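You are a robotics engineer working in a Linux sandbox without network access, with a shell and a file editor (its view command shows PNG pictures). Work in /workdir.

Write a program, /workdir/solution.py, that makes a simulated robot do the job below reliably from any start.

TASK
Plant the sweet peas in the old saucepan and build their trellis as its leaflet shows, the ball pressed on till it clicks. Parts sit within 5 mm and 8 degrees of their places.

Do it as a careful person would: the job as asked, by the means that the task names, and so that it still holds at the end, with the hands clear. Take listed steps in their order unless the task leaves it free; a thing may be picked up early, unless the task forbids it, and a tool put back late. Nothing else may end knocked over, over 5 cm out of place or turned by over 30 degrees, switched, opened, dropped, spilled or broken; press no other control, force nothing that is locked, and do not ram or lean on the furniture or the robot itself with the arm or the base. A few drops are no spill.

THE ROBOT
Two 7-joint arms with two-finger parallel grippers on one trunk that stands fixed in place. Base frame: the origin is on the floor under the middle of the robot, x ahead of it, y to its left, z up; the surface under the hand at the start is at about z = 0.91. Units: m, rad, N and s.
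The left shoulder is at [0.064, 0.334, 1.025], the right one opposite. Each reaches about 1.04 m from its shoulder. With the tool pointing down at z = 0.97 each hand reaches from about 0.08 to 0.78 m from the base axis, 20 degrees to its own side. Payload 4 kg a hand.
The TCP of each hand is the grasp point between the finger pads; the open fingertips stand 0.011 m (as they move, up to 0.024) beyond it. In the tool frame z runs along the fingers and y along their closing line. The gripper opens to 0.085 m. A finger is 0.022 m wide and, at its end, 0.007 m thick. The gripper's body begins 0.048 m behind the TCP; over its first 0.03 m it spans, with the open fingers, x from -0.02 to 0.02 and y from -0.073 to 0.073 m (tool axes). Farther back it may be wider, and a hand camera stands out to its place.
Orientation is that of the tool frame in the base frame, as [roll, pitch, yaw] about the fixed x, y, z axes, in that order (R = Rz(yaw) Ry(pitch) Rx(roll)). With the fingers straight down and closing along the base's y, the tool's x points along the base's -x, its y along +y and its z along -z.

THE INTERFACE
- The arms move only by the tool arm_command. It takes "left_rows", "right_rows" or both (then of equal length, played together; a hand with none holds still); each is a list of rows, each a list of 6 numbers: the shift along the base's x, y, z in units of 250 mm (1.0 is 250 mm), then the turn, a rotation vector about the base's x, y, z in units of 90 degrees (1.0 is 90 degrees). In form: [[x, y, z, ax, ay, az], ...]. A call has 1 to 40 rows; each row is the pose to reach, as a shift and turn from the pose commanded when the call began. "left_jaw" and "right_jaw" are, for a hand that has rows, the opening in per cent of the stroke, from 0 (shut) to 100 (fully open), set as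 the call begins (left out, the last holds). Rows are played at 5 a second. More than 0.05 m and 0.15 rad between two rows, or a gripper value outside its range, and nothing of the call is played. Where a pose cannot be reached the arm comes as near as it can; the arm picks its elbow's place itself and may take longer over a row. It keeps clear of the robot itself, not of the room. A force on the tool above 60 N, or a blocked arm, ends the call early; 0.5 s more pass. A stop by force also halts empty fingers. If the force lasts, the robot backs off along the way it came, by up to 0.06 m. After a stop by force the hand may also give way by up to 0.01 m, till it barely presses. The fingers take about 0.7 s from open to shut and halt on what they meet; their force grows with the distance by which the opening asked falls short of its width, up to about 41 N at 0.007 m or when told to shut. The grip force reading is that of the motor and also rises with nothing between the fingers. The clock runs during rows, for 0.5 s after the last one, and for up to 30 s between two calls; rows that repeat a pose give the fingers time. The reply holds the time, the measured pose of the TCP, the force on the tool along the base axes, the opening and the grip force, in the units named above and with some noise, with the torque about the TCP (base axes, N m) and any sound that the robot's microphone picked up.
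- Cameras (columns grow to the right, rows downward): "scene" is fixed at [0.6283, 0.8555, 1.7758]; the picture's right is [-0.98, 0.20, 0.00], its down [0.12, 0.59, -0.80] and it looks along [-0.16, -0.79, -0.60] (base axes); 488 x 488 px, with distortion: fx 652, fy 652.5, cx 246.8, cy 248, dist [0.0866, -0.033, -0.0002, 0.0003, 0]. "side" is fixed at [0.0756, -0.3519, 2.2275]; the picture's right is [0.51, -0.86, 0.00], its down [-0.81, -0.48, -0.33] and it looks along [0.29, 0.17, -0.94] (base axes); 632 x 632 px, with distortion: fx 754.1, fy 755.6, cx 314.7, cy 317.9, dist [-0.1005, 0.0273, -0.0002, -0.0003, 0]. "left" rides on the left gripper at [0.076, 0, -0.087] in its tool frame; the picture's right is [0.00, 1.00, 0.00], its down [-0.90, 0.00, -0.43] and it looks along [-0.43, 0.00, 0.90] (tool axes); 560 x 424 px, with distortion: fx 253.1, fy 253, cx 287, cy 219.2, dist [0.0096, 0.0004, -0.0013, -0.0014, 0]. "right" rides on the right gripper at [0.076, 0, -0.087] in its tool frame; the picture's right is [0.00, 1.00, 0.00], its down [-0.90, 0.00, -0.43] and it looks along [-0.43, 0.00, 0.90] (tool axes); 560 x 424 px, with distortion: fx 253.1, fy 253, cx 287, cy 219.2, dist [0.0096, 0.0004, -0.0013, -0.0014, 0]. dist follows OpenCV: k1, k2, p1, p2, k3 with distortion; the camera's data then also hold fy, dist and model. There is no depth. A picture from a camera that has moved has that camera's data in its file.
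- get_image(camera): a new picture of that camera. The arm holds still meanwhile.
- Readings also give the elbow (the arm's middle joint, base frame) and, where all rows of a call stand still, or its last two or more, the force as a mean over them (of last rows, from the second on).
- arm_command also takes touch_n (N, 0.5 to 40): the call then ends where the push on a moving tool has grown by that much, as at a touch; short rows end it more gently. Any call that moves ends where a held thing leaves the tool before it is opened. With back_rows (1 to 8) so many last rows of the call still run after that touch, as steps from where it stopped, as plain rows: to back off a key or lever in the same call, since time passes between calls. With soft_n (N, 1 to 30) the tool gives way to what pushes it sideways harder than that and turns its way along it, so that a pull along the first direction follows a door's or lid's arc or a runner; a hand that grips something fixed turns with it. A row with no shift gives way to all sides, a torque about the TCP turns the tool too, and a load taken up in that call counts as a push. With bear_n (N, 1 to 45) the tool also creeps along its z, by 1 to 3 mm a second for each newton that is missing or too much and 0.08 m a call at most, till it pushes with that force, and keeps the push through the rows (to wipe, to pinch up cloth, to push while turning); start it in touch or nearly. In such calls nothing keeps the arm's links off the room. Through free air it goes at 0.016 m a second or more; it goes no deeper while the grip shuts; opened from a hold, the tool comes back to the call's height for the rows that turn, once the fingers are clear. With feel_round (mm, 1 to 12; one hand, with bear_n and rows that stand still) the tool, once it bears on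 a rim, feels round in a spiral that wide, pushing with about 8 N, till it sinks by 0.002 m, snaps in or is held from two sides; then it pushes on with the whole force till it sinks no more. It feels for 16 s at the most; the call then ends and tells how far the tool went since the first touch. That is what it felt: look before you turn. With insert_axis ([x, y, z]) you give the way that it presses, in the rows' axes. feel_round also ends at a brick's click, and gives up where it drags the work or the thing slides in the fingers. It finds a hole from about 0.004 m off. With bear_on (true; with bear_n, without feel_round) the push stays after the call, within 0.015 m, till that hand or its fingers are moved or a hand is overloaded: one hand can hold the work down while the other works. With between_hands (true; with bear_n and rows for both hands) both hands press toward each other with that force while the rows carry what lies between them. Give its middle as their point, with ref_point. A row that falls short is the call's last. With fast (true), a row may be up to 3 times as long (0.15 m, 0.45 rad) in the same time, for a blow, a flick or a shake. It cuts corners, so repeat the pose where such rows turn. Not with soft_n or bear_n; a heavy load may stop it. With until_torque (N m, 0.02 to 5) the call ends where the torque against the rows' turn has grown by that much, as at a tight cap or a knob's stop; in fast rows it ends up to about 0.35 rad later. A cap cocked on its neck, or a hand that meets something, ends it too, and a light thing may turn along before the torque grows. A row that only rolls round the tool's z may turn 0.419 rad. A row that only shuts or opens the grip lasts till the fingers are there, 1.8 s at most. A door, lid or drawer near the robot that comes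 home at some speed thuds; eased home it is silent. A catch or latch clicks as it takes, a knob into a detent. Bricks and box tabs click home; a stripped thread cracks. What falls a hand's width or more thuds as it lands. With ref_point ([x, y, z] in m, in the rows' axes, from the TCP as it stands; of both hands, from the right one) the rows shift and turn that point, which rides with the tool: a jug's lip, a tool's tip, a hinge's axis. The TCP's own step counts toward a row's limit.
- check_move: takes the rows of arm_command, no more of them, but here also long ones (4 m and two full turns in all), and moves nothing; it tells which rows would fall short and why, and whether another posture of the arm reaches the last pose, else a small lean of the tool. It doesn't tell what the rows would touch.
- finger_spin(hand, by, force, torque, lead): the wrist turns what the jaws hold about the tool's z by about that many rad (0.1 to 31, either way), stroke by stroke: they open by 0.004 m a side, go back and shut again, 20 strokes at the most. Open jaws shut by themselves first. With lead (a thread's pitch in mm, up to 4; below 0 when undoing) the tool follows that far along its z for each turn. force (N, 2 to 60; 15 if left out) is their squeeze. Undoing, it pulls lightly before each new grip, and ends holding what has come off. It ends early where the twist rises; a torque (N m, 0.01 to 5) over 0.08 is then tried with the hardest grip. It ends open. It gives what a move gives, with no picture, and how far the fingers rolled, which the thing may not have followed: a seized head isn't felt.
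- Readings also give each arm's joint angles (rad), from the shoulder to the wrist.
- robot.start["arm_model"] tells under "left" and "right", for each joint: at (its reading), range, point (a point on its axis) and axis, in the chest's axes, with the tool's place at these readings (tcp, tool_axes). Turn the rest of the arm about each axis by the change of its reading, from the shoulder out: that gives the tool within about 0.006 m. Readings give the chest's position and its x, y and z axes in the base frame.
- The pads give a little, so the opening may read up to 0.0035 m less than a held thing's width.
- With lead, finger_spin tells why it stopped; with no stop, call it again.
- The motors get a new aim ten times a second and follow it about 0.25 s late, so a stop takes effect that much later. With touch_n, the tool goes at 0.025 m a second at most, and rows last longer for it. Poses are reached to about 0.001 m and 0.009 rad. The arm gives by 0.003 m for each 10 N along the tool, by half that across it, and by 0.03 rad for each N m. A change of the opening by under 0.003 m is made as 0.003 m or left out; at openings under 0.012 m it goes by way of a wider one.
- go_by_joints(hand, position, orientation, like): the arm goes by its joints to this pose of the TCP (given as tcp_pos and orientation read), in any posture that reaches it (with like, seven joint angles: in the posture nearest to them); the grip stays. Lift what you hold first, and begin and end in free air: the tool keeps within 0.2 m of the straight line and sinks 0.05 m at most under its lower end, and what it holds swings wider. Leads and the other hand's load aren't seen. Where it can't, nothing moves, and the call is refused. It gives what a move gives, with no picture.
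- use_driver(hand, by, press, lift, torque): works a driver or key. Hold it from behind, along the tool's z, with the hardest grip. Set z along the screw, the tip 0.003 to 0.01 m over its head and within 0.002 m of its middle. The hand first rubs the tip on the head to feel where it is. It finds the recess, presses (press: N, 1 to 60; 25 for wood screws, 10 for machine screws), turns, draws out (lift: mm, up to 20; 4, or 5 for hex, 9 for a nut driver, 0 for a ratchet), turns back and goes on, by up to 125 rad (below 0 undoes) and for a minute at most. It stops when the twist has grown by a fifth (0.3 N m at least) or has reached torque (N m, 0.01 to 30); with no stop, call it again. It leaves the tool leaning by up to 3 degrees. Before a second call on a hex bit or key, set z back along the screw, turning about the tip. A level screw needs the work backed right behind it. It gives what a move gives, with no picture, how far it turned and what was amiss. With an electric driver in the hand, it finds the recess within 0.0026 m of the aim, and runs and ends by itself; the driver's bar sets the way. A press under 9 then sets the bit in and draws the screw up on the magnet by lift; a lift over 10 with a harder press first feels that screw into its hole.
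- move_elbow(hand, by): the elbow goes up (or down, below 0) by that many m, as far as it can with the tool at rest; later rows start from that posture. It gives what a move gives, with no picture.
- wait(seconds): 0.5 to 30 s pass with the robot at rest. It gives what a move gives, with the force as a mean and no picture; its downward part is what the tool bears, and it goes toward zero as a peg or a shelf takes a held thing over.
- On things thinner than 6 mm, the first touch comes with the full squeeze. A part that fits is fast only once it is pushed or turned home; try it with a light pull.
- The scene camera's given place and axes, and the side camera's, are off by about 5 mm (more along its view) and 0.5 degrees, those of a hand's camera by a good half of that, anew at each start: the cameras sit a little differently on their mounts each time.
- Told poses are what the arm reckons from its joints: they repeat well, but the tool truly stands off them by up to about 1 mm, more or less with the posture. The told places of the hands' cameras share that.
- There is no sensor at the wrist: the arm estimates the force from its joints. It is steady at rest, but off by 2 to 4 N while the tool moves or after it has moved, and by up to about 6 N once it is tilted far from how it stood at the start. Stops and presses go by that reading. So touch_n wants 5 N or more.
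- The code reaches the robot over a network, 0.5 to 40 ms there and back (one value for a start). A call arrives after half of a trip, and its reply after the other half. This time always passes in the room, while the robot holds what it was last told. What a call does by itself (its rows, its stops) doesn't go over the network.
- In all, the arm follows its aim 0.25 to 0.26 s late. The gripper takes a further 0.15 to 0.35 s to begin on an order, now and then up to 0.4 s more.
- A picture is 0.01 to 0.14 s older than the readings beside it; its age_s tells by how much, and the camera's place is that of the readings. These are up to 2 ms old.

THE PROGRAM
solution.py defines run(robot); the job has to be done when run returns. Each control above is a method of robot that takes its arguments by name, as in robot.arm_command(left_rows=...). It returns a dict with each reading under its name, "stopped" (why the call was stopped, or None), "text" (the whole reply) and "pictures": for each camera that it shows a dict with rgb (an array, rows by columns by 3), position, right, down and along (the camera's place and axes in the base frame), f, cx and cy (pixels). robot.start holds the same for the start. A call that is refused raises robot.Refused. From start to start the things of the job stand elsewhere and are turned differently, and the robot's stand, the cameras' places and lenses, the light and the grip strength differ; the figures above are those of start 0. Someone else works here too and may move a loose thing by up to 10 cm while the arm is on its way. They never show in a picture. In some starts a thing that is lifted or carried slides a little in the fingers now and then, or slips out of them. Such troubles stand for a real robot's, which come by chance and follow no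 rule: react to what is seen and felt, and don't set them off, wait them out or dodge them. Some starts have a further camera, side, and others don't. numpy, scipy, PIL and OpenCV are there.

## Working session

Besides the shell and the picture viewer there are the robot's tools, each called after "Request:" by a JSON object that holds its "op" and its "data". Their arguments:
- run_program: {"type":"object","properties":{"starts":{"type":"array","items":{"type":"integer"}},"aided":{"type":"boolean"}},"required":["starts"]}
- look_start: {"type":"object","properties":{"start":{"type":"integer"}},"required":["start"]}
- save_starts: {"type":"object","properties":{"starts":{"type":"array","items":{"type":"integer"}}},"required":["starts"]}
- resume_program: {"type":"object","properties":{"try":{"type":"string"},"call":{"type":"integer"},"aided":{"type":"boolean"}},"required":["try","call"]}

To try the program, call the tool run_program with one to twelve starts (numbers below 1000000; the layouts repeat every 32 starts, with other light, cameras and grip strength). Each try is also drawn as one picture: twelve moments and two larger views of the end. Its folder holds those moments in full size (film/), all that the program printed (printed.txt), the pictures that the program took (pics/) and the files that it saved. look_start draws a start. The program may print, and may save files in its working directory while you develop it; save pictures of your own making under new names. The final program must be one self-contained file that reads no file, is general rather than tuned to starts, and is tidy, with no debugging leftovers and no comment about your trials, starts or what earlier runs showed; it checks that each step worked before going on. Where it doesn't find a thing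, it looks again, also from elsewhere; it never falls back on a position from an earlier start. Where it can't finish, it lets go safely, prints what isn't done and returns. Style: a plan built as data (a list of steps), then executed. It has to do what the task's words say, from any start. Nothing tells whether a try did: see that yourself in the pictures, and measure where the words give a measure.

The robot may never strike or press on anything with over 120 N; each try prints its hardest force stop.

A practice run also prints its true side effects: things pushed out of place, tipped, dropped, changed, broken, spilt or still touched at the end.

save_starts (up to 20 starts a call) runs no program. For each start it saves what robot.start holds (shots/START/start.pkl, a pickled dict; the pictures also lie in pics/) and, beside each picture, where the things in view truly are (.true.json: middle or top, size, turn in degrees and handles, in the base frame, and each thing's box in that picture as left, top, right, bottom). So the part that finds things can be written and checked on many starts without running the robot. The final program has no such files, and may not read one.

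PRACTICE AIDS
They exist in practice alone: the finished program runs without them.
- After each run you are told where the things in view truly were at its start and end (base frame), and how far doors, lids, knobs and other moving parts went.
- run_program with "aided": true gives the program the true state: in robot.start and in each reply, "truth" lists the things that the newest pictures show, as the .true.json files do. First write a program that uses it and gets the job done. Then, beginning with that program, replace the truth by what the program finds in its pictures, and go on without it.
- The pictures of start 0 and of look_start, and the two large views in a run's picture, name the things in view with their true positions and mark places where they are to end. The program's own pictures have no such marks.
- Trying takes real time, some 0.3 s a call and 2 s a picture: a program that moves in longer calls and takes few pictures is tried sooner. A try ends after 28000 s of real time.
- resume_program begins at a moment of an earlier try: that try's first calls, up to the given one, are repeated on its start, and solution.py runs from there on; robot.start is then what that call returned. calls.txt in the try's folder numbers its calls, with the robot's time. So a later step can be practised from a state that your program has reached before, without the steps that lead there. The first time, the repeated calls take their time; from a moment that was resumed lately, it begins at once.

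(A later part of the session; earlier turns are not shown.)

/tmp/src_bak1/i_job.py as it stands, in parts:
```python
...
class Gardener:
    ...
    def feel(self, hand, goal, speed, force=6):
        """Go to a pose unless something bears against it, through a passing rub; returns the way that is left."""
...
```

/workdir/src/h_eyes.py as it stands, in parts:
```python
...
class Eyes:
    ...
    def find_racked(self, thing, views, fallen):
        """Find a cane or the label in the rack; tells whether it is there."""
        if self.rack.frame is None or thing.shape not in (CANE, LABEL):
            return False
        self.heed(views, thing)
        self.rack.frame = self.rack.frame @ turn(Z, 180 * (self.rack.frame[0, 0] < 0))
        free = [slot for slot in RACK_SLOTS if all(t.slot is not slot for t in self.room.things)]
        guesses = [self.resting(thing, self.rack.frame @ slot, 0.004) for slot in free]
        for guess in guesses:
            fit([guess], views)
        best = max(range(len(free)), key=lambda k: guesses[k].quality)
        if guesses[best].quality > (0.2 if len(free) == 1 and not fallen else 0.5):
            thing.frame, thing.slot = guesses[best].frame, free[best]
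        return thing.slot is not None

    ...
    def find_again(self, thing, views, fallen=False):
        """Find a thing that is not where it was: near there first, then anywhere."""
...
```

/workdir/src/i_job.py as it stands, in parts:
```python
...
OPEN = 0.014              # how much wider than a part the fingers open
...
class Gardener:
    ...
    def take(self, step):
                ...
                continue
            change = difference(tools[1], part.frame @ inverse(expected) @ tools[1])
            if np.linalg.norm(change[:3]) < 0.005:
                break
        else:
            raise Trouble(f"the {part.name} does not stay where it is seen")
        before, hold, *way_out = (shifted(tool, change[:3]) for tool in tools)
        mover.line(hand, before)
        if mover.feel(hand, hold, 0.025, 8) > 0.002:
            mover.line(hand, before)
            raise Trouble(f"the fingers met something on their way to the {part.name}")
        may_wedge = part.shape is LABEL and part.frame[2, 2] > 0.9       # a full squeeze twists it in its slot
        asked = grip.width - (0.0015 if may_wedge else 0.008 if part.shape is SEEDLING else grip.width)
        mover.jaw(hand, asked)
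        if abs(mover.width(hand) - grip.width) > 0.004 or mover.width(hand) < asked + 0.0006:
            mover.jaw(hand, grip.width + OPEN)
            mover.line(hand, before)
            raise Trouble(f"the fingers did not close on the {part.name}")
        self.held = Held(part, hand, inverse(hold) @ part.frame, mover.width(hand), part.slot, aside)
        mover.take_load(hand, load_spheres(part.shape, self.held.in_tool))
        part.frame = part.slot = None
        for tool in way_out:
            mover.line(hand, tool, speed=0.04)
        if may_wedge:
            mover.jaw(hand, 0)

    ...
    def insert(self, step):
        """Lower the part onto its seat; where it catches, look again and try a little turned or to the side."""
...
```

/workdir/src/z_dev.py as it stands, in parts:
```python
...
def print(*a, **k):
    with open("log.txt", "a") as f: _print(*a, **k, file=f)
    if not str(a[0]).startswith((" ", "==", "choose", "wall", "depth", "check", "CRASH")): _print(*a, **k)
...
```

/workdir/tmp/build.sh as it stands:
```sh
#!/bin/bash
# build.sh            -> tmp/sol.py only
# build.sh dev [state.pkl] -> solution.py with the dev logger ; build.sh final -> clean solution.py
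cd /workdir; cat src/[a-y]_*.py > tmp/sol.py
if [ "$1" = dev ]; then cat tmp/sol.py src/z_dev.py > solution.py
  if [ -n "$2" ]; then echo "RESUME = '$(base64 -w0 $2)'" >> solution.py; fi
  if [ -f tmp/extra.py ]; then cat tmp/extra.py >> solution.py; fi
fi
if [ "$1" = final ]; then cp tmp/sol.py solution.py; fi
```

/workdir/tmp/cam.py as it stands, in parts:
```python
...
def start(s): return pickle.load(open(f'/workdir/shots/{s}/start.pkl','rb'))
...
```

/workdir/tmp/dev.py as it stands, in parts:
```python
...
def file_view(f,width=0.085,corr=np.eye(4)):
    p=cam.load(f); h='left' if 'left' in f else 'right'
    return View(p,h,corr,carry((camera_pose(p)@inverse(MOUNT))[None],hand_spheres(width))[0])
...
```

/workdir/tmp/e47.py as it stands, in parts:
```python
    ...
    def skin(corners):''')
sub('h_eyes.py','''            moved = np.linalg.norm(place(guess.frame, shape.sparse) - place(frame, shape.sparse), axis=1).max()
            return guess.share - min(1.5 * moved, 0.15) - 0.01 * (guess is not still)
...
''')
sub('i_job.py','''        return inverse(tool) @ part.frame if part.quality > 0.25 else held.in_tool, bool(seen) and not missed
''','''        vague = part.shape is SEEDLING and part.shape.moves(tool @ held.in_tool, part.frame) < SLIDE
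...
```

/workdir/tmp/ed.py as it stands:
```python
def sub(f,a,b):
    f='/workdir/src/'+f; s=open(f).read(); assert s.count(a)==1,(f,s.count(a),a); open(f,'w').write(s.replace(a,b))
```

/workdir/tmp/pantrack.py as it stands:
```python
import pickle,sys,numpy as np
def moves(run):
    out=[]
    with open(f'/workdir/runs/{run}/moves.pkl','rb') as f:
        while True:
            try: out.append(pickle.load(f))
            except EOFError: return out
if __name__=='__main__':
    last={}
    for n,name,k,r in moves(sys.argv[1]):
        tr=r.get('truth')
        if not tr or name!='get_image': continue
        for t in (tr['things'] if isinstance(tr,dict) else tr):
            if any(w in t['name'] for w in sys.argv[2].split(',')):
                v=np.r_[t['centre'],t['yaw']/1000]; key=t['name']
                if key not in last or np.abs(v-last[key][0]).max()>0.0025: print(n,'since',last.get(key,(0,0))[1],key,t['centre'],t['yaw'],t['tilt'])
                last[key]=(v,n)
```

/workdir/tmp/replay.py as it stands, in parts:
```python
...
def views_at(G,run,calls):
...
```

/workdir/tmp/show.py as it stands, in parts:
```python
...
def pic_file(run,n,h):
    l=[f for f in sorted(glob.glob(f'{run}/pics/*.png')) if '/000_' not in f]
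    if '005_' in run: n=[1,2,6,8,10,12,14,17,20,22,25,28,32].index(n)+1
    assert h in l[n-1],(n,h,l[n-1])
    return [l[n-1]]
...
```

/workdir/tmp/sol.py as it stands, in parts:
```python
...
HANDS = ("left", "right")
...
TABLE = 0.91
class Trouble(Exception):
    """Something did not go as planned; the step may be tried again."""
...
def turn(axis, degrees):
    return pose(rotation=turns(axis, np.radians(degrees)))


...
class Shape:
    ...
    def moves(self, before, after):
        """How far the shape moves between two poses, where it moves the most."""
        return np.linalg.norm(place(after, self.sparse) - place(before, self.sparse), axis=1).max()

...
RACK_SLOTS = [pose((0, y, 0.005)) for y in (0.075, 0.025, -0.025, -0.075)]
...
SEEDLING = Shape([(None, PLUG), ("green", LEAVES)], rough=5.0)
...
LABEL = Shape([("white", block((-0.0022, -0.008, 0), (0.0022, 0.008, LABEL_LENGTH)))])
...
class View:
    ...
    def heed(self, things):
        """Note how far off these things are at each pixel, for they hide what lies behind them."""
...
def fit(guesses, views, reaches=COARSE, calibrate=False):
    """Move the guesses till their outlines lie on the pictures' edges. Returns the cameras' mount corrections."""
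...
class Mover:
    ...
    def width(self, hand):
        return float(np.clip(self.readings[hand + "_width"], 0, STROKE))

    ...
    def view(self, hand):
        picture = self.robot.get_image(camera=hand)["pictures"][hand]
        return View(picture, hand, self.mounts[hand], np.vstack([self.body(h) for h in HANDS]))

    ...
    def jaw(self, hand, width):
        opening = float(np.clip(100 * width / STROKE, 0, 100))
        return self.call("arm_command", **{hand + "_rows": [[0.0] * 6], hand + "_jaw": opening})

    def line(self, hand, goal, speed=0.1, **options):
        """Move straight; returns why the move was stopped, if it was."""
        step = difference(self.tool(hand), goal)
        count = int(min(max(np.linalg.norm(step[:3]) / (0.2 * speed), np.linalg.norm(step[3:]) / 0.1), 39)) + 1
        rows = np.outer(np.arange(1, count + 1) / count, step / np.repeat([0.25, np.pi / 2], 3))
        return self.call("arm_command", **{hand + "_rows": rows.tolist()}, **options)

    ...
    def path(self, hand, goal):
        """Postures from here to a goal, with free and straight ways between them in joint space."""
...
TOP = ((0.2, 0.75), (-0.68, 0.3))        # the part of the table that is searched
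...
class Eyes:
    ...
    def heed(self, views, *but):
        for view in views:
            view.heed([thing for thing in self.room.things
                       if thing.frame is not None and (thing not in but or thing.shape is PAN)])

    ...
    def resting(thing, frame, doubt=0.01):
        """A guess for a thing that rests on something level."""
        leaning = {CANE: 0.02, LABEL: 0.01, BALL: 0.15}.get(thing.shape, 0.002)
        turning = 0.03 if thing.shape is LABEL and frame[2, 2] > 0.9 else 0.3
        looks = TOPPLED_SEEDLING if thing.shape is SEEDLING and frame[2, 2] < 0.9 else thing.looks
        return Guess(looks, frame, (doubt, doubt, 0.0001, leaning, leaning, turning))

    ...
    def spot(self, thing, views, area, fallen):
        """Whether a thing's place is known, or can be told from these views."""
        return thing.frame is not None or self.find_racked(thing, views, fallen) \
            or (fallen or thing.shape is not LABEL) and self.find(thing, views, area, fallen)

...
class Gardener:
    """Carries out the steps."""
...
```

```bash
cd /workdir; head -20 runs/045_start25/log.txt | cut -c1-170; grep -A8 "choose label" runs/045_start25/log.txt | head -12| cut -c1-170; cat tmp/replay.py | head -50; cat tmp/surv2.py | head -40
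```

```text
  #45 t78 r go_  p[ 0.3504 -0.1429  1.0608] F[ 1.4 -0.3 -0.4] w0.0852 g0  qerr 0.24
  #46 t80 r go_  p[ 0.3719 -0.1038  1.1007] F[ 1.4 -0.5 -0.5] w0.0852 g0  qerr 0.37
wall -0.4970000000000001 back 0.6610000000000001 mounts {'left': '[0.3 0.2 1.7|-0.3 0.1 0.2]', 'right': '[-1.9 1.4 -2.7|-0.1 -0.4 0.1]'}
   saucepan: err[-8.1 1.2 -0.1] true z[0.91, 1.015] tilt 0 yaw -96.0 (mine -96.5)
   rack: err[-0.7 -0.4 -0.1] true z[0.91, 0.95] tilt 0 yaw -82.0 (mine -82.4)
   cane 1: err[6.6 -49.7 0.0] true z[0.915, 1.205] tilt 0 yaw -82.0 (mine -82.4)
   cane 2: err[-0.2 0.0 0.1] true z[0.915, 1.205] tilt 0 yaw -82.0 (mine -82.4)
   cane 3: err[-0.6 -0.6 0.1] true z[0.915, 1.205] tilt 0 yaw -82.0 (mine -82.4)
   label: err[-7.3 48.9 0.1] true z[0.915, 1.01] tilt 0 yaw -82.0 (mine -82.4)
   blue hoop: err[-0.5 -0.8 -0.3] true z[0.91, 0.926] tilt 0 yaw -85.0 (mine -85.0)
   white hoop: err[1.6 -5.4 -0.8] true z[0.91, 0.926] tilt 0 yaw 53.0 (mine -67.3)
   dome: err[-7.4 13.1 -0.1] true z[0.91, 0.986] tilt 0 yaw -104.0 (mine -104.0)
   ball: err[-0.4 1.7 0.8] true z[0.91, 0.94] tilt 90 yaw -13.0 (mine -224.1)
   seedling 1: err[-0.5 0.6 0.0] true z[0.91, 0.992] tilt 0 yaw 90.0 (mine -80.5)
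   seedling 2: err[-0.7 0.4 0.0] true z[0.91, 0.992] tilt 0 yaw -96.0 (mine -97.6)
   seedling 3: err[-1.5 0.0 0.0] true z[0.91, 0.992] tilt 0 yaw -87.0 (mine -82.9)
== survey done at call 50 t 87 cpu 25
choose seedling 3 right aside False leeway 0 w 0.038 tilt 0 az 0 above 0 at [ 0.3175 -0.087   0.91  ]
  #51 t99 r arm jaw=61 p[ 0.2731 -0.2199  1.0915] F[ 1.2 -0.6 -0.6] w0.0524 g0  
  fit 054_confirm_1: SEEDLING [0.3 -0.2 0.0|0.0 0.0 -0.6] 93/104
choose label right aside False leeway 0 w 0.016 tilt 44 az 0 above 0 at [ 0.5375 -0.3661  0.9151]
  #144 t201 r arm jaw=35 p[ 0.4216 -0.0939  1.0595] F[ 0.3  0.3 -1.2] w0.0304 g0  
  fit 152_confirm_55: ? [-0.3 0.7 0.1|0.1 0.1 0.1] 267/513
  #154 t220 r arm touch=8 p[ 0.5223 -0.368   1.0133] F[1.2 0.4 0.8] w0.0304 g0  
  #155 t221 r arm jaw=17 p[ 0.5223 -0.3682  1.0132] F[1.4 0.7 1.2] w0.0144 g0  
  #156 t222 r arm jaw=35 p[ 0.5223 -0.3682  1.0132] F[1.4 0.7 1.2] w0.0304 g0  
Step 'stand the label in its slot': the fingers did not close on the label.
choose label right aside False leeway 0 w 0.016 tilt 44 az 0 above 0 at [ 0.5373 -0.3655  0.9151]
  #158 t225 r arm jaw=35 p[ 0.4926 -0.3721  1.0461] F[ 1.6  0.3 -0.8] w0.0304 g0  
  fit 160_confirm_56: ? [-0.0 0.3 0.0|0.0 0.0 -0.0] 262/512
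  #162 t229 r arm touch=8 p[ 0.523  -0.367   1.0134] F[ 0.4 -0.5 -1.1] w0.0304 g0  
  #163 t230 r arm jaw=17 p[ 0.5229 -0.3669  1.0135] F[ 0.3  0.  -1.2] w0.0144 g0  
"""rebuild a Gardener and views of a logged run"""
from show import *
from pantrack import moves
def gardener(run,state,start_no):
    F=NS(start=cam.start(start_no%32),Refused=Exception); G=Gardener(F); st=pickle.load(open(state,'rb')); G.mover.mounts=st['mounts']; G.room.floor,G.room.wall,G.room.back=st['room']
    for t,(f,p,l),k in zip(G.room.things,st['things'],st['slots']): t.frame,t.placed,t.looks,t.slot=f,p,getattr(sol,l),None if k is None else RACK_SLOTS[k]
    return G
def views_at(G,run,calls):
    out=[]; k=0
    for n,name,a,r in moves(run):
        if name!='get_image': G.mover.readings=r; continue
        k+=1
        if n in calls:
            h=a['camera']; v=View(cam.load(pic_file('/workdir/runs/'+run,k,h)[0]),h,G.mover.mounts[h],np.vstack([G.mover.body(x) for x in HANDS])); v.number=n; out.append(v)
    return out
"""all runs: replay the first finding and compare with the survey's result"""
from replay import *
import os
for run in sorted(sum([glob.glob(f'/workdir/runs/{p}_*') for p in sys.argv[1:]],[])):
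    run=os.path.basename(run); no=int(run.split('start')[1]); G=Gardener(NS(start=cam.start(no%32),Refused=Exception))
    M=moves(run); calls=[n for n,name,k,o in M if name=='get_image'][:4]
    V=[file_view(pic_file('/workdir/runs/'+run,k+1,h)[0]) for k,h in enumerate(HANDS)]+views_at(G,run,calls[2:])
    miss=[t.name for t in G.room.things if not G.eyes.spot(t,V,TOP,False)]
    T=true_frames(truth(no%32)); ref=np.array([f[:2,3] for k,v in T.items() for f in v]+[t['centre'][:2] for t in truth(no%32) if 'ball' in t['name']])
    err={t.name:np.linalg.norm(ref-(place(t.frame,t.shape.middle) if t.name=='ball' else t.frame[:3,3])[:2],axis=1).min() for t in G.room.things if t.frame is not None}
    print(run,miss,{k:round(1000*v) for k,v in err.items() if v>0.007},flush=True)
```

```bash
cd /workdir/tmp; cat > t50.py <<'E'
"""per slot: how well a cane / the label fits in the first four views"""
from replay import *
import os
from multiprocessing import Pool
def one(run):
    run=os.path.basename(run); no=int(run.split('start')[1]); G=Gardener(NS(start=cam.start(no%32 if no%32<16 else 0),Refused=Exception))
    M=moves(run); calls=[n for n,name,k,o in M if name=='get_image'][:4]
    V=[file_view(pic_file('/workdir/runs/'+run,k+1,h)[0]) for k,h in enumerate(HANDS)]+views_at(G,run,calls[2:])
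    E=G.eyes
    for t in G.room.things[:2]: E.spot(t,V,TOP,False)
    if E.rack.frame is None: return run+' no rack'
    E.rack.frame=E.rack.frame@turn(Z,180*(E.rack.frame[0,0]<0)); E.heed(V)
    out=run
    for t in (G.room.things[2],G.room.things[5]):
        gs=[E.resting(t,E.rack.frame@s,0.004) for s in RACK_SLOTS]
        for g in gs: fit([g],V)
        out+=' | q '+' '.join(f'{g.quality:.2f}' for g in gs)+' s '+' '.join(f'{g.share:.2f}' for g in gs)
    return out
if __name__=='__main__':
    runs=sorted(sum([glob.glob(f'/workdir/runs/{p}_*') for p in sys.argv[1:]],[]))
    with Pool(6) as p:
        for l in p.imap(one,runs): print(l,flush=True)
E
nproc; python3 t50.py 045 043 042 2>&1 | tail -30
```

```text
2
042_start256 | q 0.81 0.89 0.90 0.36 s 0.70 0.65 0.69 0.08 | q 0.54 0.45 0.35 1.00 s 0.35 0.33 0.21 0.66
042_start257 | q 0.80 0.83 0.82 0.00 s 0.70 0.75 0.77 0.00 | q 0.32 0.49 0.67 0.66 s 0.16 0.30 0.39 0.44
042_start258 | q 0.79 0.96 0.99 0.00 s 0.73 0.77 0.76 0.00 | q 0.37 0.83 0.68 0.69 s 0.18 0.36 0.43 0.54
042_start259 | q 0.87 0.92 0.87 0.34 s 0.71 0.63 0.64 0.11 | q 0.29 0.23 0.19 0.96 s 0.18 0.14 0.10 0.62
042_start261 | q 0.87 0.85 0.87 0.00 s 0.69 0.78 0.72 0.00 | q 0.34 0.41 0.44 0.90 s 0.17 0.27 0.29 0.58
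042_start262 | q 0.88 0.97 0.95 0.00 s 0.69 0.85 0.80 0.00 | q 0.46 0.38 0.40 0.98 s 0.22 0.30 0.27 0.62
042_start263 | q 0.94 0.88 0.83 0.00 s 0.82 0.76 0.76 0.00 | q 0.10 0.32 0.34 1.00 s 0.06 0.25 0.24 0.65
042_start265 | q 0.89 0.93 0.92 0.00 s 0.77 0.74 0.72 0.00 | q 0.39 0.74 0.70 0.90 s 0.30 0.45 0.38 0.54
042_start267 | q 0.79 0.66 0.74 0.00 s 0.75 0.45 0.56 0.00 | q 0.45 0.75 0.78 0.90 s 0.25 0.37 0.42 0.64
042_start268 | q 0.88 0.91 0.91 0.01 s 0.77 0.85 0.83 0.00 | q 0.40 0.29 0.36 0.95 s 0.26 0.23 0.31 0.77
042_start270 | q 0.92 0.93 0.84 0.00 s 0.81 0.85 0.77 0.00 | q 0.39 0.76 0.67 1.00 s 0.15 0.36 0.40 0.60
042_start271 | q 0.85 0.86 0.82 0.00 s 0.76 0.75 0.67 0.00 | q 0.30 0.38 0.31 0.92 s 0.21 0.32 0.23 0.56
043_start260 | q 0.82 0.75 0.75 0.01 s 0.61 0.64 0.67 0.00 | q 0.35 0.37 0.36 0.60 s 0.18 0.32 0.25 0.51
043_start264 | q 0.85 0.91 0.88 0.00 s 0.70 0.69 0.74 0.00 | q 0.44 0.37 0.75 0.89 s 0.28 0.32 0.32 0.57
043_start266 | q 0.89 0.86 0.81 0.00 s 0.68 0.70 0.74 0.00 | q 0.25 0.42 0.36 0.98 s 0.17 0.33 0.26 0.53
043_start269 | q 0.85 0.94 0.90 0.00 s 0.76 0.75 0.72 0.00 | q 0.21 0.33 0.35 0.81 s 0.15 0.27 0.28 0.65
043_start289 | q 0.88 0.90 0.91 0.00 s 0.80 0.84 0.85 0.00 | q 0.29 0.69 0.44 0.99 s 0.12 0.37 0.28 0.64
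043_start291 | q 0.83 0.88 0.81 0.32 s 0.64 0.59 0.59 0.12 | q 0.42 0.32 0.18 0.88 s 0.25 0.21 0.12 0.42
043_start293 | q 0.84 0.84 0.82 0.00 s 0.72 0.73 0.75 0.00 | q 0.15 0.42 0.39 0.96 s 0.09 0.36 0.27 0.51
043_start295 | q 0.86 0.88 0.87 0.00 s 0.79 0.77 0.76 0.00 | q 0.33 0.43 0.34 0.66 s 0.21 0.33 0.26 0.44
043_start297 | q 0.89 0.93 0.88 0.00 s 0.83 0.79 0.68 0.00 | q 0.35 0.52 0.39 0.88 s 0.28 0.34 0.21 0.45
043_start299 | q 0.84 0.78 0.85 0.00 s 0.73 0.71 0.77 0.00 | q 0.33 0.54 0.71 0.96 s 0.18 0.27 0.38 0.73
043_start301 | q 0.80 0.87 0.90 0.00 s 0.72 0.76 0.76 0.00 | q 0.27 0.40 0.34 0.87 s 0.17 0.28 0.23 0.58
043_start303 | q 0.87 0.79 0.85 0.00 s 0.75 0.73 0.76 0.00 | q 0.29 0.26 0.22 1.00 s 0.14 0.17 0.17 0.62
045_start25 | q 0.91 0.89 0.88 0.98 s 0.83 0.81 0.79 0.40 | q 0.36 0.61 0.65 0.72 s 0.24 0.40 0.41 0.53
```

```bash
cd /workdir; python3 - <<'E'
import sys; sys.path.insert(0,'tmp')
from ed import sub
sub('h_eyes.py','''        best = max(range(len(free)), key=lambda k: guesses[k].quality)
        if guesses[best].quality > (0.2 if len(free) == 1 and not fallen else 0.5):
''','''        best = max(range(len(free)), key=lambda k: guesses[k].share)     # one view along the row would fit any slot
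        if guesses[best].share > (0.45 if fallen else 0.1 if len(free) == 1 else 0.3):
''')
sub('i_job.py','''        if mover.feel(hand, hold, 0.025, 8) > 0.002:
            mover.line(hand, before)
            raise Trouble(f"the fingers met something on their way to the {part.name}")
        may_wedge = part.shape is LABEL and part.frame[2, 2] > 0.9       # a full squeeze twists it in its slot
        asked = grip.width - (0.0015 if may_wedge else 0.008 if part.shape is SEEDLING else grip.width)
        mover.jaw(hand, asked)
        if abs(mover.width(hand) - grip.width) > 0.004 or mover.width(hand) < asked + 0.0006:
            mover.jaw(hand, grip.width + OPEN)
            mover.line(hand, before)
            raise Trouble(f"the fingers did not close on the {part.name}")
''','''        may_wedge = part.shape is LABEL and part.frame[2, 2] > 0.9       # a full squeeze twists it in its slot
        asked = grip.width - (0.0015 if may_wedge else 0.008 if part.shape is SEEDLING else grip.width)
        arrived = mover.feel(hand, hold, 0.025, 8) < 0.002
        if arrived:
            mover.jaw(hand, asked)
        if abs(mover.width(hand) - grip.width) > 0.004 or mover.width(hand) < asked + 0.0006:
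            mover.jaw(hand, grip.width + OPEN)
            mover.line(hand, before)
            if part.frame[2, 3] < TABLE + 0.035:
                self.eyes.find_again(part, [mover.view(hand)], fallen=True)
            raise Trouble(f"the fingers did not {'close on' if arrived else 'get to'} the {part.name}")
''')
E
bash tmp/build.sh dev; python3 -c "import solution"
```

```text
(no output)
```

Request:
{"op": "run_program", "data": {"starts": [25,21,17,48,50,51,52,54,55,56,58,59], "aided": true}}

```text
start 25: the program ran to its end; ended at 589 s after 424 calls; force stops 0; side effects: none; picture: runs/046_start25/film.png
truly, at the start (base frame, m): old red saucepan middle [0.469, -0.033, 0.962], turned -96.0 degrees; white trellis hoop middle [0.365, -0.37, 0.918], turned 53.0 degrees; sweet pea seedling middle [0.31, -0.019, 0.951], turned -96.0 degrees; blue trellis hoop middle [0.566, 0.081, 0.918], turned -85.0 degrees; sweet pea seedling middle [0.319, -0.087, 0.951], turned -87.0 degrees; beaded cane middle [0.538, -0.366, 1.06], turned -82.0 degrees; sweet pea label middle [0.545, -0.415, 0.962], turned -82.0 degrees; sweet pea seedling middle [0.338, -0.236, 0.951], turned 90.0 degrees; beaded cane middle [0.532, -0.316, 1.06], turned -82.0 degrees; beaded cane middle [0.525, -0.267, 1.06], turned -82.0 degrees; green trellis dome middle [0.4, 0.163, 0.948], turned -104.0 degrees; yellow ball finial middle [0.323, -0.175, 0.925], turned -13.0 degrees; cane rack middle [0.535, -0.341, 0.93], turned -82.0 degrees
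truly, at the end (base frame, m): old red saucepan middle [0.469, -0.033, 0.962], turned -96.0 degrees; white trellis hoop middle [0.461, -0.099, 1.156], turned 144.0 degrees; sweet pea seedling middle [0.478, -0.136, 0.991], turned -129.0 degrees; blue trellis hoop middle [0.465, -0.1, 1.083], turned -96.0 degrees; sweet pea seedling middle [0.486, -0.066, 0.991], turned -97.0 degrees; beaded cane middle [0.424, -0.149, 1.07], turned -51.0 degrees; sweet pea label middle [0.394, -0.126, 0.998], turned -98.0 degrees; sweet pea seedling middle [0.423, -0.093, 0.991], turned 105.0 degrees; beaded cane middle [0.436, -0.039, 1.07], turned -51.0 degrees; beaded cane middle [0.526, -0.104, 1.07], turned -52.0 degrees; green trellis dome middle [0.478, -0.099, 1.237], turned -96.0 degrees; yellow ball finial middle [0.463, -0.097, 1.283], turned -155.0 degrees
All steps are done.

start 21: the program ran to its end; ended at 634 s after 441 calls; force stops 0; side effects: none; picture: runs/046_start21/film.png
truly, at the start (base frame, m): old red saucepan middle [0.502, -0.075, 0.962], turned -90.0 degrees; white trellis hoop middle [0.371, -0.367, 0.918], turned 174.0 degrees; sweet pea seedling middle [0.362, -0.071, 0.951], turned -92.0 degrees; blue trellis hoop middle [0.611, 0.108, 0.918], turned -78.0 degrees; sweet pea seedling middle [0.643, -0.257, 0.951], turned -111.0 degrees; beaded cane middle [0.524, -0.437, 1.06], turned -99.0 degrees; sweet pea label middle [0.516, -0.486, 0.962], turned -99.0 degrees; sweet pea seedling middle [0.644, -0.334, 0.951], turned -145.0 degrees; beaded cane middle [0.532, -0.388, 1.06], turned -99.0 degrees; beaded cane middle [0.54, -0.338, 1.06], turned -99.0 degrees; green trellis dome middle [0.392, 0.063, 0.948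], turned -88.0 degrees; yellow ball finial middle [0.332, -0.225, 0.925], turned 77.0 degrees; cane rack middle [0.528, -0.412, 0.93], turned -99.0 degrees; trellis leaflet middle [0.816, -0.11, 1.043], turned -90.0 degrees
truly, at the end (base frame, m): old red saucepan middle [0.502, -0.075, 0.962], turned -90.0 degrees; white trellis hoop middle [0.504, -0.14, 1.156], turned -90.0 degrees; sweet pea seedling middle [0.52, -0.106, 0.991], turned -114.0 degrees; blue trellis hoop middle [0.503, -0.14, 1.083], turned -90.0 degrees; sweet pea seedling middle [0.52, -0.174, 0.991], turned -98.0 degrees; beaded cane middle [0.47, -0.196, 1.07], turned -74.0 degrees; sweet pea label middle [0.438, -0.176, 0.998], turned -92.0 degrees; sweet pea seedling middle [0.461, -0.14, 0.991], turned -119.0 degrees; beaded cane middle [0.47, -0.085, 1.07], turned -59.0 degrees; beaded cane middle [0.566, -0.14, 1.07], turned -75.0 degrees; green trellis dome middle [0.494, -0.153, 1.237], turned 150.0 degrees; yellow ball finial middle [0.502, -0.139, 1.283], turned -131.0 degrees
Step 'set the dome on the canes': the dome has slid in the fingers.
All steps are done.

start 17: the program ran to its end; ended at 591 s after 437 calls; force stops 0; side effects: none; picture: runs/046_start17/film.png
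truly, at the start (base frame, m): old red saucepan middle [0.457, -0.027, 0.962], turned -88.0 degrees; white trellis hoop middle [0.399, -0.393, 0.918], turned 158.0 degrees; sweet pea seedling middle [0.295, -0.079, 0.951], turned 13.0 degrees; blue trellis hoop middle [0.512, 0.139, 0.918], turned -103.0 degrees; sweet pea seedling middle [0.609, -0.144, 0.951], turned 97.0 degrees; beaded cane middle [0.582, -0.361, 1.06], turned -95.0 degrees; sweet pea label middle [0.577, -0.411, 0.962], turned -95.0 degrees; sweet pea seedling middle [0.308, -0.203, 0.951], turned -12.0 degrees; beaded cane middle [0.586, -0.312, 1.06], turned -95.0 degrees; beaded cane middle [0.591, -0.262, 1.06], turned -95.0 degrees; green trellis dome middle [0.34, 0.143, 0.948], turned -90.0 degrees; yellow ball finial middle [0.45, -0.24, 0.925], turned 108.0 degrees; cane rack middle [0.584, -0.337, 0.93], turned -95.0 degrees; trellis leaflet middle [0.766, -0.06, 1.043], turned -90.0 degrees; small pink saucer middle [0.602, 0.33, 0.919], turned -90.0 degrees; bare succulent middle [0.722, 0.27, 0.945], turned -90.0 degrees
truly, at the end (base frame, m): old red saucepan middle [0.457, -0.027, 0.962], turned -88.0 degrees; white trellis hoop middle [0.462, -0.093, 1.156], turned -89.0 degrees; sweet pea seedling middle [0.481, -0.127, 0.991], turned -2.0 degrees; blue trellis hoop middle [0.464, -0.093, 1.083], turned -88.0 degrees; sweet pea seedling middle [0.477, -0.058, 0.991], turned 112.0 degrees; beaded cane middle [0.429, -0.149, 1.07], turned -27.0 degrees; sweet pea label middle [0.398, -0.131, 0.998], turned -88.0 degrees; sweet pea seedling middle [0.42, -0.094, 0.991], turned -2.0 degrees; beaded cane middle [0.426, -0.038, 1.07], turned -43.0 degrees; beaded cane middle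 [0.523, -0.091, 1.07], turned -75.0 degrees; green trellis dome middle [0.475, -0.092, 1.237], turned -89.0 degrees; yellow ball finial middle [0.459, -0.092, 1.283], turned -167.0 degrees
All steps are done.

start 48: the program ran to its end; ended at 635 s after 457 calls; force stops 0; side effects: none; picture: runs/046_start48/film.png
truly, at the start (base frame, m): old red saucepan middle [0.402, -0.125, 0.962], turned -90.0 degrees; white trellis hoop middle [0.308, -0.442, 0.918], turned -30.0 degrees; sweet pea seedling middle [0.551, -0.168, 0.951], turned -22.0 degrees; blue trellis hoop middle [0.516, 0.044, 0.918], turned -96.0 degrees; sweet pea seedling middle [0.259, -0.18, 0.951], turned 133.0 degrees; beaded cane middle [0.467, -0.462, 1.06], turned -87.0 degrees; sweet pea label middle [0.469, -0.512, 0.962], turned -88.0 degrees; sweet pea seedling middle [0.242, -0.269, 0.951], turned 105.0 degrees; beaded cane middle [0.465, -0.413, 1.06], turned -87.0 degrees; beaded cane middle [0.463, -0.363, 1.06], turned -87.0 degrees; green trellis dome middle [0.343, 0.057, 0.948], turned -100.0 degrees; yellow ball finial middle [0.579, -0.391, 0.925], turned -141.0 degrees; cane rack middle [0.466, -0.437, 0.93], turned -88.0 degrees; trellis leaflet middle [0.716, -0.16, 1.043], turned -90.0 degrees; bare succulent middle [0.672, 0.17, 0.945], turned -90.0 degrees; small pink saucer middle [0.552, 0.23, 0.919], turned -90.0 degrees
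truly, at the end (base frame, m): old red saucepan middle [0.402, -0.125, 0.962], turned -90.0 degrees; white trellis hoop middle [0.404, -0.19, 1.156], turned -90.0 degrees; sweet pea seedling middle [0.421, -0.224, 0.991], turned -23.0 degrees; blue trellis hoop middle [0.406, -0.19, 1.083], turned -90.0 degrees; sweet pea seedling middle [0.422, -0.155, 0.991], turned 146.0 degrees; beaded cane middle [0.37, -0.246, 1.07], turned -45.0 degrees; sweet pea label middle [0.338, -0.226, 0.998], turned -91.0 degrees; sweet pea seedling middle [0.362, -0.19, 0.991], turned 120.0 degrees; beaded cane middle [0.37, -0.135, 1.07], turned -44.0 degrees; beaded cane middle [0.466, -0.19, 1.07], turned -60.0 degrees; green trellis dome middle [0.418, -0.189, 1.237], turned -90.0 degrees; yellow ball finial middle [0.402, -0.189, 1.283], turned -130.0 degrees
Step 'slide on the blue hoop': the blue hoop has slid in the fingers.
The ball is not where it was; looking for it.
All steps are done.

start 50: the program ran to its end; ended at 577 s after 430 calls; force stops 0; side effects: none; picture: runs/046_start50/film.png
truly, at the start (base frame, m): old red saucepan middle [0.452, -0.025, 0.962], turned -90.0 degrees; white trellis hoop middle [0.345, -0.286, 0.918], turned -92.0 degrees; sweet pea seedling middle [0.285, -0.078, 0.951], turned 38.0 degrees; blue trellis hoop middle [0.527, 0.161, 0.918], turned -75.0 degrees; sweet pea seedling middle [0.609, -0.092, 0.951], turned -57.0 degrees; beaded cane middle [0.519, -0.359, 1.06], turned -91.0 degrees; sweet pea label middle [0.518, -0.409, 0.962], turned -91.0 degrees; sweet pea seedling middle [0.324, -0.167, 0.951], turned 3.0 degrees; beaded cane middle [0.519, -0.309, 1.06], turned -91.0 degrees; beaded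 cane middle [0.52, -0.259, 1.06], turned -91.0 degrees; green trellis dome middle [0.335, 0.126, 0.948], turned -91.0 degrees; yellow ball finial middle [0.606, -0.332, 0.925], turned 119.0 degrees; cane rack middle [0.519, -0.334, 0.93], turned -91.0 degrees; trellis leaflet middle [0.766, -0.06, 1.043], turned -90.0 degrees; small pink saucer middle [0.602, 0.33, 0.919], turned -90.0 degrees; bare succulent middle [0.722, 0.27, 0.945], turned -90.0 degrees
truly, at the end (base frame, m): old red saucepan middle [0.452, -0.025, 0.962], turned -90.0 degrees; white trellis hoop middle [0.451, -0.092, 1.156], turned 150.0 degrees; sweet pea seedling middle [0.412, -0.091, 0.991], turned 22.0 degrees; blue trellis hoop middle [0.455, -0.091, 1.083], turned -90.0 degrees; sweet pea seedling middle [0.472, -0.125, 0.991], turned -60.0 degrees; beaded cane middle [0.42, -0.145, 1.07], turned -74.0 degrees; sweet pea label middle [0.388, -0.125, 0.997], turned -90.0 degrees; sweet pea seedling middle [0.472, -0.055, 0.991], turned 5.0 degrees; beaded cane middle [0.42, -0.035, 1.07], turned -62.0 degrees; beaded cane middle [0.516, -0.09, 1.07], turned -60.0 degrees; green trellis dome middle [0.468, -0.089, 1.237], turned -90.0 degrees; yellow ball finial middle [0.452, -0.089, 1.283], turned -119.0 degrees
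All steps are done.

start 51: the program ran to its end; ended at 586 s after 415 calls; force stops 0; side effects: none; picture: runs/046_start51/film.png
truly, at the start (base frame, m): old red saucepan middle [0.407, -0.125, 0.962], turned -88.0 degrees; white trellis hoop middle [0.308, -0.521, 0.918], turned -53.0 degrees; sweet pea seedling middle [0.25, -0.295, 0.951], turned 110.0 degrees; blue trellis hoop middle [0.498, 0.023, 0.918], turned -53.0 degrees; sweet pea seedling middle [0.569, -0.161, 0.951], turned -11.0 degrees; beaded cane middle [0.493, -0.459, 1.06], turned -108.0 degrees; sweet pea label middle [0.478, -0.506, 0.962], turned -108.0 degrees; sweet pea seedling middle [0.559, -0.259, 0.951], turned -133.0 degrees; beaded cane middle [0.509, -0.411, 1.06], turned -108.0 degrees; beaded cane middle [0.524, -0.363, 1.06], turned -108.0 degrees; green trellis dome middle [0.285, 0.007, 0.948], turned -88.0 degrees; yellow ball finial middle [0.218, -0.36, 0.925], turned -67.0 degrees; cane rack middle [0.501, -0.435, 0.93], turned -108.0 degrees; trellis leaflet middle [0.715, -0.178, 1.043], turned -90.0 degrees; bare succulent middle [0.672, 0.17, 0.945], turned -90.0 degrees; small pink saucer middle [0.552, 0.23, 0.919], turned -90.0 degrees
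truly, at the end (base frame, m): old red saucepan middle [0.407, -0.125, 0.962], turned -88.0 degrees; white trellis hoop middle [0.408, -0.188, 1.156], turned 32.0 degrees; sweet pea seedling middle [0.369, -0.193, 0.991], turned 129.0 degrees; blue trellis hoop middle [0.412, -0.191, 1.083], turned -88.0 degrees; sweet pea seedling middle [0.429, -0.156, 0.991], turned -14.0 degrees; beaded cane middle [0.379, -0.247, 1.07], turned -58.0 degrees; sweet pea label middle [0.348, -0.229, 0.998], turned -88.0 degrees; sweet pea seedling middle [0.43, -0.225, 0.991], turned -131.0 degrees; beaded cane middle [0.375, -0.136, 1.07], turned -13.0 degrees; beaded cane middle [0.473, -0.188, 1.07], turned -73.0 degrees; green trellis dome middle [0.426, -0.19, 1.237], turned -88.0 degrees; yellow ball finial middle [0.41, -0.191, 1.283], turned -144.0 degrees
All steps are done.

start 52: the program ran to its end; ended at 600 s after 437 calls; force stops 0; side effects: none; picture: runs/046_start52/film.png
truly, at the start (base frame, m): old red saucepan middle [0.402, -0.125, 0.962], turned -90.0 degrees; white trellis hoop middle [0.292, -0.467, 0.918], turned 135.0 degrees; sweet pea seedling middle [0.549, -0.261, 0.951], turned 56.0 degrees; blue trellis hoop middle [0.496, 0.038, 0.918], turned -113.0 degrees; sweet pea seedling middle [0.239, -0.244, 0.951], turned 151.0 degrees; beaded cane middle [0.477, -0.449, 1.06], turned -81.0 degrees; sweet pea label middle [0.485, -0.498, 0.962], turned -81.0 degrees; sweet pea seedling middle [0.258, -0.118, 0.951], turned -120.0 degrees; beaded cane middle [0.469, -0.399, 1.06], turned -81.0 degrees; beaded cane middle [0.461, -0.35, 1.06], turned -81.0 degrees; green trellis dome middle [0.29, 0.019, 0.948],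 turned -95.0 degrees; yellow ball finial middle [0.318, -0.333, 0.925], turned 90.0 degrees; cane rack middle [0.473, -0.424, 0.93], turned -81.0 degrees; trellis leaflet middle [0.713, -0.156, 1.043], turned -90.0 degrees; bare succulent middle [0.672, 0.17, 0.945], turned -90.0 degrees; small pink saucer middle [0.552, 0.23, 0.919], turned -90.0 degrees
truly, at the end (base frame, m): old red saucepan middle [0.402, -0.125, 0.962], turned -90.0 degrees; white trellis hoop middle [0.404, -0.19, 1.156], turned -90.0 degrees; sweet pea seedling middle [0.421, -0.225, 0.991], turned 59.0 degrees; blue trellis hoop middle [0.405, -0.19, 1.083], turned -89.0 degrees; sweet pea seedling middle [0.362, -0.191, 0.991], turned -179.0 degrees; beaded cane middle [0.37, -0.246, 1.07], turned -60.0 degrees; sweet pea label middle [0.338, -0.226, 0.997], turned -92.0 degrees; sweet pea seedling middle [0.423, -0.154, 0.991], turned -150.0 degrees; beaded cane middle [0.37, -0.135, 1.07], turned -45.0 degrees; beaded cane middle [0.466, -0.19, 1.07], turned -61.0 degrees; green trellis dome middle [0.418, -0.19, 1.237], turned -90.0 degrees; yellow ball finial middle [0.402, -0.19, 1.283], turned 179.0 degrees; trellis leaflet middle [0.713, -0.156, 1.043], turned -90.0 degrees
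All steps are done.

start 54: the program ran to its end; ended at 596 s after 434 calls; force stops 2, the hardest at 72 N; side effects: none; picture: runs/046_start54/film.png
truly, at the start (base frame, m): old red saucepan middle [0.452, -0.025, 0.962], turned -90.0 degrees; white trellis hoop middle [0.329, -0.389, 0.918], turned 78.0 degrees; sweet pea seedling middle [0.291, -0.192, 0.951], turned 169.0 degrees; blue trellis hoop middle [0.511, 0.092, 0.918], turned -83.0 degrees; sweet pea seedling middle [0.369, -0.245, 0.951], turned 92.0 degrees; beaded cane middle [0.494, -0.384, 1.06], turned -101.0 degrees; sweet pea label middle [0.484, -0.433, 0.962], turned -102.0 degrees; sweet pea seedling middle [0.626, -0.24, 0.951], turned -31.0 degrees; beaded cane middle [0.504, -0.335, 1.06], turned -101.0 degrees; beaded cane middle [0.514, -0.286, 1.06], turned -101.0 degrees; green trellis dome middle [0.345, 0.145, 0.948], turned -92.0 degrees; yellow ball finial middle [0.296, -0.078, 0.925], turned -13.0 degrees; trellis leaflet middle [0.766, -0.06, 1.043], turned -90.0 degrees; cane rack middle [0.499, -0.36, 0.93], turned -102.0 degrees; small pink saucer middle [0.602, 0.33, 0.919], turned -90.0 degrees; bare succulent middle [0.722, 0.27, 0.945], turned -90.0 degrees
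truly, at the end (base frame, m): old red saucepan middle [0.452, -0.025, 0.962], turned -90.0 degrees; white trellis hoop middle [0.451, -0.092, 1.156], turned 150.0 degrees; sweet pea seedling middle [0.472, -0.123, 0.991], turned 168.0 degrees; blue trellis hoop middle [0.456, -0.091, 1.083], turned -90.0 degrees; sweet pea seedling middle [0.472, -0.054, 0.991], turned 105.0 degrees; beaded cane middle [0.42, -0.145, 1.07], turned -76.0 degrees; sweet pea label middle [0.388, -0.126, 0.997], turned -94.0 degrees; sweet pea seedling middle [0.411, -0.091, 0.991], turned 11.0 degrees; beaded cane middle [0.42, -0.034, 1.07], turned -30.0 degrees; beaded cane middle [0.516, -0.09, 1.07], turned -75.0 degrees; green trellis dome middle [0.468, -0.09, 1.237], turned -91.0 degrees; yellow ball finial middle [0.452, -0.09, 1.283], turned -161.0 degrees
Step 'set the dome on the canes': the right arm was stopped (right hand): the force on the tool passed its limit at 72 N (the readings are from after the stop); the commanded pose is now the measured one.
Step 'set the dome on the canes': the dome has slid in the fingers.
All steps are done.

start 55: the program ran to its end; ended at 573 s after 430 calls; force stops 0; side effects: none; picture: runs/046_start55/film.png
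truly, at the start (base frame, m): old red saucepan middle [0.456, -0.021, 0.962], turned -89.0 degrees; white trellis hoop middle [0.327, -0.401, 0.918], turned -88.0 degrees; sweet pea seedling middle [0.307, -0.043, 0.951], turned 3.0 degrees; blue trellis hoop middle [0.546, 0.099, 0.918], turned -99.0 degrees; sweet pea seedling middle [0.362, -0.218, 0.951], turned 105.0 degrees; beaded cane middle [0.494, -0.386, 1.06], turned -107.0 degrees; sweet pea label middle [0.479, -0.434, 0.962], turned -107.0 degrees; sweet pea seedling middle [0.304, -0.156, 0.951], turned 9.0 degrees; beaded cane middle [0.509, -0.339, 1.06], turned -107.0 degrees; beaded cane middle [0.524, -0.291, 1.06], turned -107.0 degrees; green trellis dome middle [0.35, 0.107, 0.948], turned -94.0 degrees; yellow ball finial middle [0.275, -0.099, 0.925], turned 174.0 degrees; cane rack middle [0.502, -0.362, 0.93], turned -107.0 degrees; trellis leaflet middle [0.766, -0.06, 1.043], turned -90.0 degrees; small pink saucer middle [0.602, 0.33, 0.919], turned -90.0 degrees; bare succulent middle [0.722, 0.27, 0.945], turned -90.0 degrees
truly, at the end (base frame, m): old red saucepan middle [0.456, -0.022, 0.962], turned -89.0 degrees; white trellis hoop middle [0.456, -0.085, 1.156], turned 31.0 degrees; sweet pea seedling middle [0.478, -0.052, 0.991], turned -11.0 degrees; blue trellis hoop middle [0.459, -0.088, 1.083], turned -89.0 degrees; sweet pea seedling middle [0.477, -0.123, 0.991], turned 116.0 degrees; beaded cane middle [0.426, -0.143, 1.07], turned -74.0 degrees; sweet pea label middle [0.394, -0.124, 0.998], turned -89.0 degrees; sweet pea seedling middle [0.417, -0.086, 0.991], turned 11.0 degrees; beaded cane middle [0.425, -0.032, 1.07], turned -43.0 degrees; beaded cane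 middle [0.521, -0.086, 1.07], turned -75.0 degrees; green trellis dome middle [0.474, -0.087, 1.237], turned -90.0 degrees; yellow ball finial middle [0.458, -0.087, 1.283], turned -164.0 degrees
All steps are done.

start 56: the program ran to its end; ended at 585 s after 428 calls; force stops 0; side effects: none; picture: runs/046_start56/film.png
truly, at the start (base frame, m): old red saucepan middle [0.5, -0.045, 0.962], turned -89.0 degrees; white trellis hoop middle [0.351, -0.352, 0.918], turned -111.0 degrees; sweet pea seedling middle [0.307, -0.02, 0.951], turned -90.0 degrees; blue trellis hoop middle [0.529, 0.162, 0.918], turned -73.0 degrees; sweet pea seedling middle [0.34, -0.098, 0.951], turned 167.0 degrees; beaded cane middle [0.512, -0.345, 1.06], turned -90.0 degrees; sweet pea label middle [0.512, -0.395, 0.962], turned -90.0 degrees; sweet pea seedling middle [0.665, -0.316, 0.951], turned 155.0 degrees; beaded cane middle [0.512, -0.295, 1.06], turned -90.0 degrees; beaded cane middle [0.512, -0.245, 1.06], turned -90.0 degrees; green trellis dome middle [0.346, 0.12, 0.948], turned -87.0 degrees; yellow ball finial middle [0.354, -0.159, 0.925], turned 100.0 degrees; cane rack middle [0.512, -0.32, 0.93], turned -90.0 degrees; trellis leaflet middle [0.766, -0.06, 1.043], turned -90.0 degrees; small pink saucer middle [0.602, 0.33, 0.919], turned -90.0 degrees; bare succulent middle [0.722, 0.27, 0.945], turned -90.0 degrees
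truly, at the end (base frame, m): old red saucepan middle [0.5, -0.045, 0.962], turned -89.0 degrees; white trellis hoop middle [0.5, -0.113, 1.156], turned 151.0 degrees; sweet pea seedling middle [0.521, -0.144, 0.991], turned -120.0 degrees; blue trellis hoop middle [0.503, -0.112, 1.083], turned -88.0 degrees; sweet pea seedling middle [0.52, -0.075, 0.991], turned 165.0 degrees; beaded cane middle [0.47, -0.167, 1.07], turned -74.0 degrees; sweet pea label middle [0.438, -0.148, 0.998], turned -89.0 degrees; sweet pea seedling middle [0.46, -0.113, 0.991], turned -172.0 degrees; beaded cane middle [0.468, -0.056, 1.07], turned -60.0 degrees; beaded cane middle [0.565, -0.11, 1.07], turned -75.0 degrees; green trellis dome middle [0.493, -0.125, 1.237], turned 151.0 degrees; yellow ball finial middle [0.501, -0.111, 1.283], turned -167.0 degrees
All steps are done.

start 58: the program ran to its end; ended at 609 s after 446 calls; force stops 0; side effects: none; picture: runs/046_start58/film.png
truly, at the start (base frame, m): old red saucepan middle [0.52, -0.044, 0.962], turned -90.0 degrees; white trellis hoop middle [0.436, -0.325, 0.918], turned -82.0 degrees; sweet pea seedling middle [0.375, -0.159, 0.951], turned -5.0 degrees; blue trellis hoop middle [0.62, 0.112, 0.918], turned -91.0 degrees; sweet pea seedling middle [0.329, -0.068, 0.951], turned -88.0 degrees; beaded cane middle [0.588, -0.361, 1.06], turned -83.0 degrees; sweet pea label middle [0.594, -0.41, 0.962], turned -83.0 degrees; sweet pea seedling middle [0.666, -0.158, 0.951], turned 89.0 degrees; beaded cane middle [0.581, -0.311, 1.06], turned -83.0 degrees; beaded cane middle [0.575, -0.261, 1.06], turned -83.0 degrees; green trellis dome middle [0.462, 0.169, 0.948], turned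 -84.0 degrees; yellow ball finial middle [0.318, -0.312, 0.925], turned -86.0 degrees; trellis leaflet middle [0.816, -0.06, 1.043], turned -90.0 degrees; cane rack middle [0.585, -0.336, 0.93], turned -83.0 degrees; small pink saucer middle [0.652, 0.33, 0.919], turned -90.0 degrees
truly, at the end (base frame, m): old red saucepan middle [0.52, -0.044, 0.962], turned -90.0 degrees; white trellis hoop middle [0.519, -0.111, 1.156], turned 150.0 degrees; sweet pea seedling middle [0.54, -0.075, 0.991], turned 0.0 degrees; blue trellis hoop middle [0.524, -0.108, 1.083], turned -90.0 degrees; sweet pea seedling middle [0.48, -0.108, 0.991], turned -105.0 degrees; beaded cane middle [0.487, -0.164, 1.07], turned -60.0 degrees; sweet pea label middle [0.455, -0.144, 0.998], turned -94.0 degrees; sweet pea seedling middle [0.539, -0.143, 0.991], turned 104.0 degrees; beaded cane middle [0.488, -0.053, 1.07], turned -46.0 degrees; beaded cane middle [0.584, -0.11, 1.07], turned -60.0 degrees; green trellis dome middle [0.535, -0.109, 1.237], turned -91.0 degrees; yellow ball finial middle [0.519, -0.109, 1.283], turned -163.0 degrees
All steps are done.

start 59: the program ran to its end; ended at 568 s after 416 calls; force stops 0; side effects: none; picture: runs/046_start59/film.png
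truly, at the start (base frame, m): old red saucepan middle [0.502, -0.075, 0.962], turned -90.0 degrees; white trellis hoop middle [0.41, -0.477, 0.918], turned 15.0 degrees; sweet pea seedling middle [0.409, -0.276, 0.951], turned -149.0 degrees; blue trellis hoop middle [0.619, 0.04, 0.918], turned -99.0 degrees; sweet pea seedling middle [0.343, -0.117, 0.951], turned -129.0 degrees; beaded cane middle [0.584, -0.377, 1.06], turned -114.0 degrees; sweet pea label middle [0.564, -0.423, 0.962], turned -114.0 degrees; sweet pea seedling middle [0.326, -0.236, 0.951], turned -51.0 degrees; beaded cane middle [0.604, -0.332, 1.06], turned -114.0 degrees; beaded cane middle [0.624, -0.286, 1.06], turned -114.0 degrees; green trellis dome middle [0.442, 0.104, 0.948], turned -77.0 degrees; yellow ball finial middle [0.405, -0.341, 0.925], turned -24.0 degrees; cane rack middle [0.594, -0.354, 0.93], turned -114.0 degrees
truly, at the end (base frame, m): old red saucepan middle [0.502, -0.075, 0.962], turned -90.0 degrees; white trellis hoop middle [0.501, -0.142, 1.156], turned 150.0 degrees; sweet pea seedling middle [0.521, -0.176, 0.991], turned -149.0 degrees; blue trellis hoop middle [0.506, -0.14, 1.083], turned -91.0 degrees; sweet pea seedling middle [0.522, -0.105, 0.991], turned -138.0 degrees; beaded cane middle [0.47, -0.196, 1.07], turned -91.0 degrees; sweet pea label middle [0.439, -0.177, 0.998], turned -90.0 degrees; sweet pea seedling middle [0.462, -0.141, 0.991], turned -50.0 degrees; beaded cane middle [0.47, -0.085, 1.07], turned -80.0 degrees; beaded cane middle [0.566, -0.14, 1.07], turned -90.0 degrees; green trellis dome middle [0.518, -0.14, 1.237], turned -90.0 degrees; yellow ball finial middle [0.502, -0.14, 1.283], turned -151.0 degrees
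All steps are done.
```

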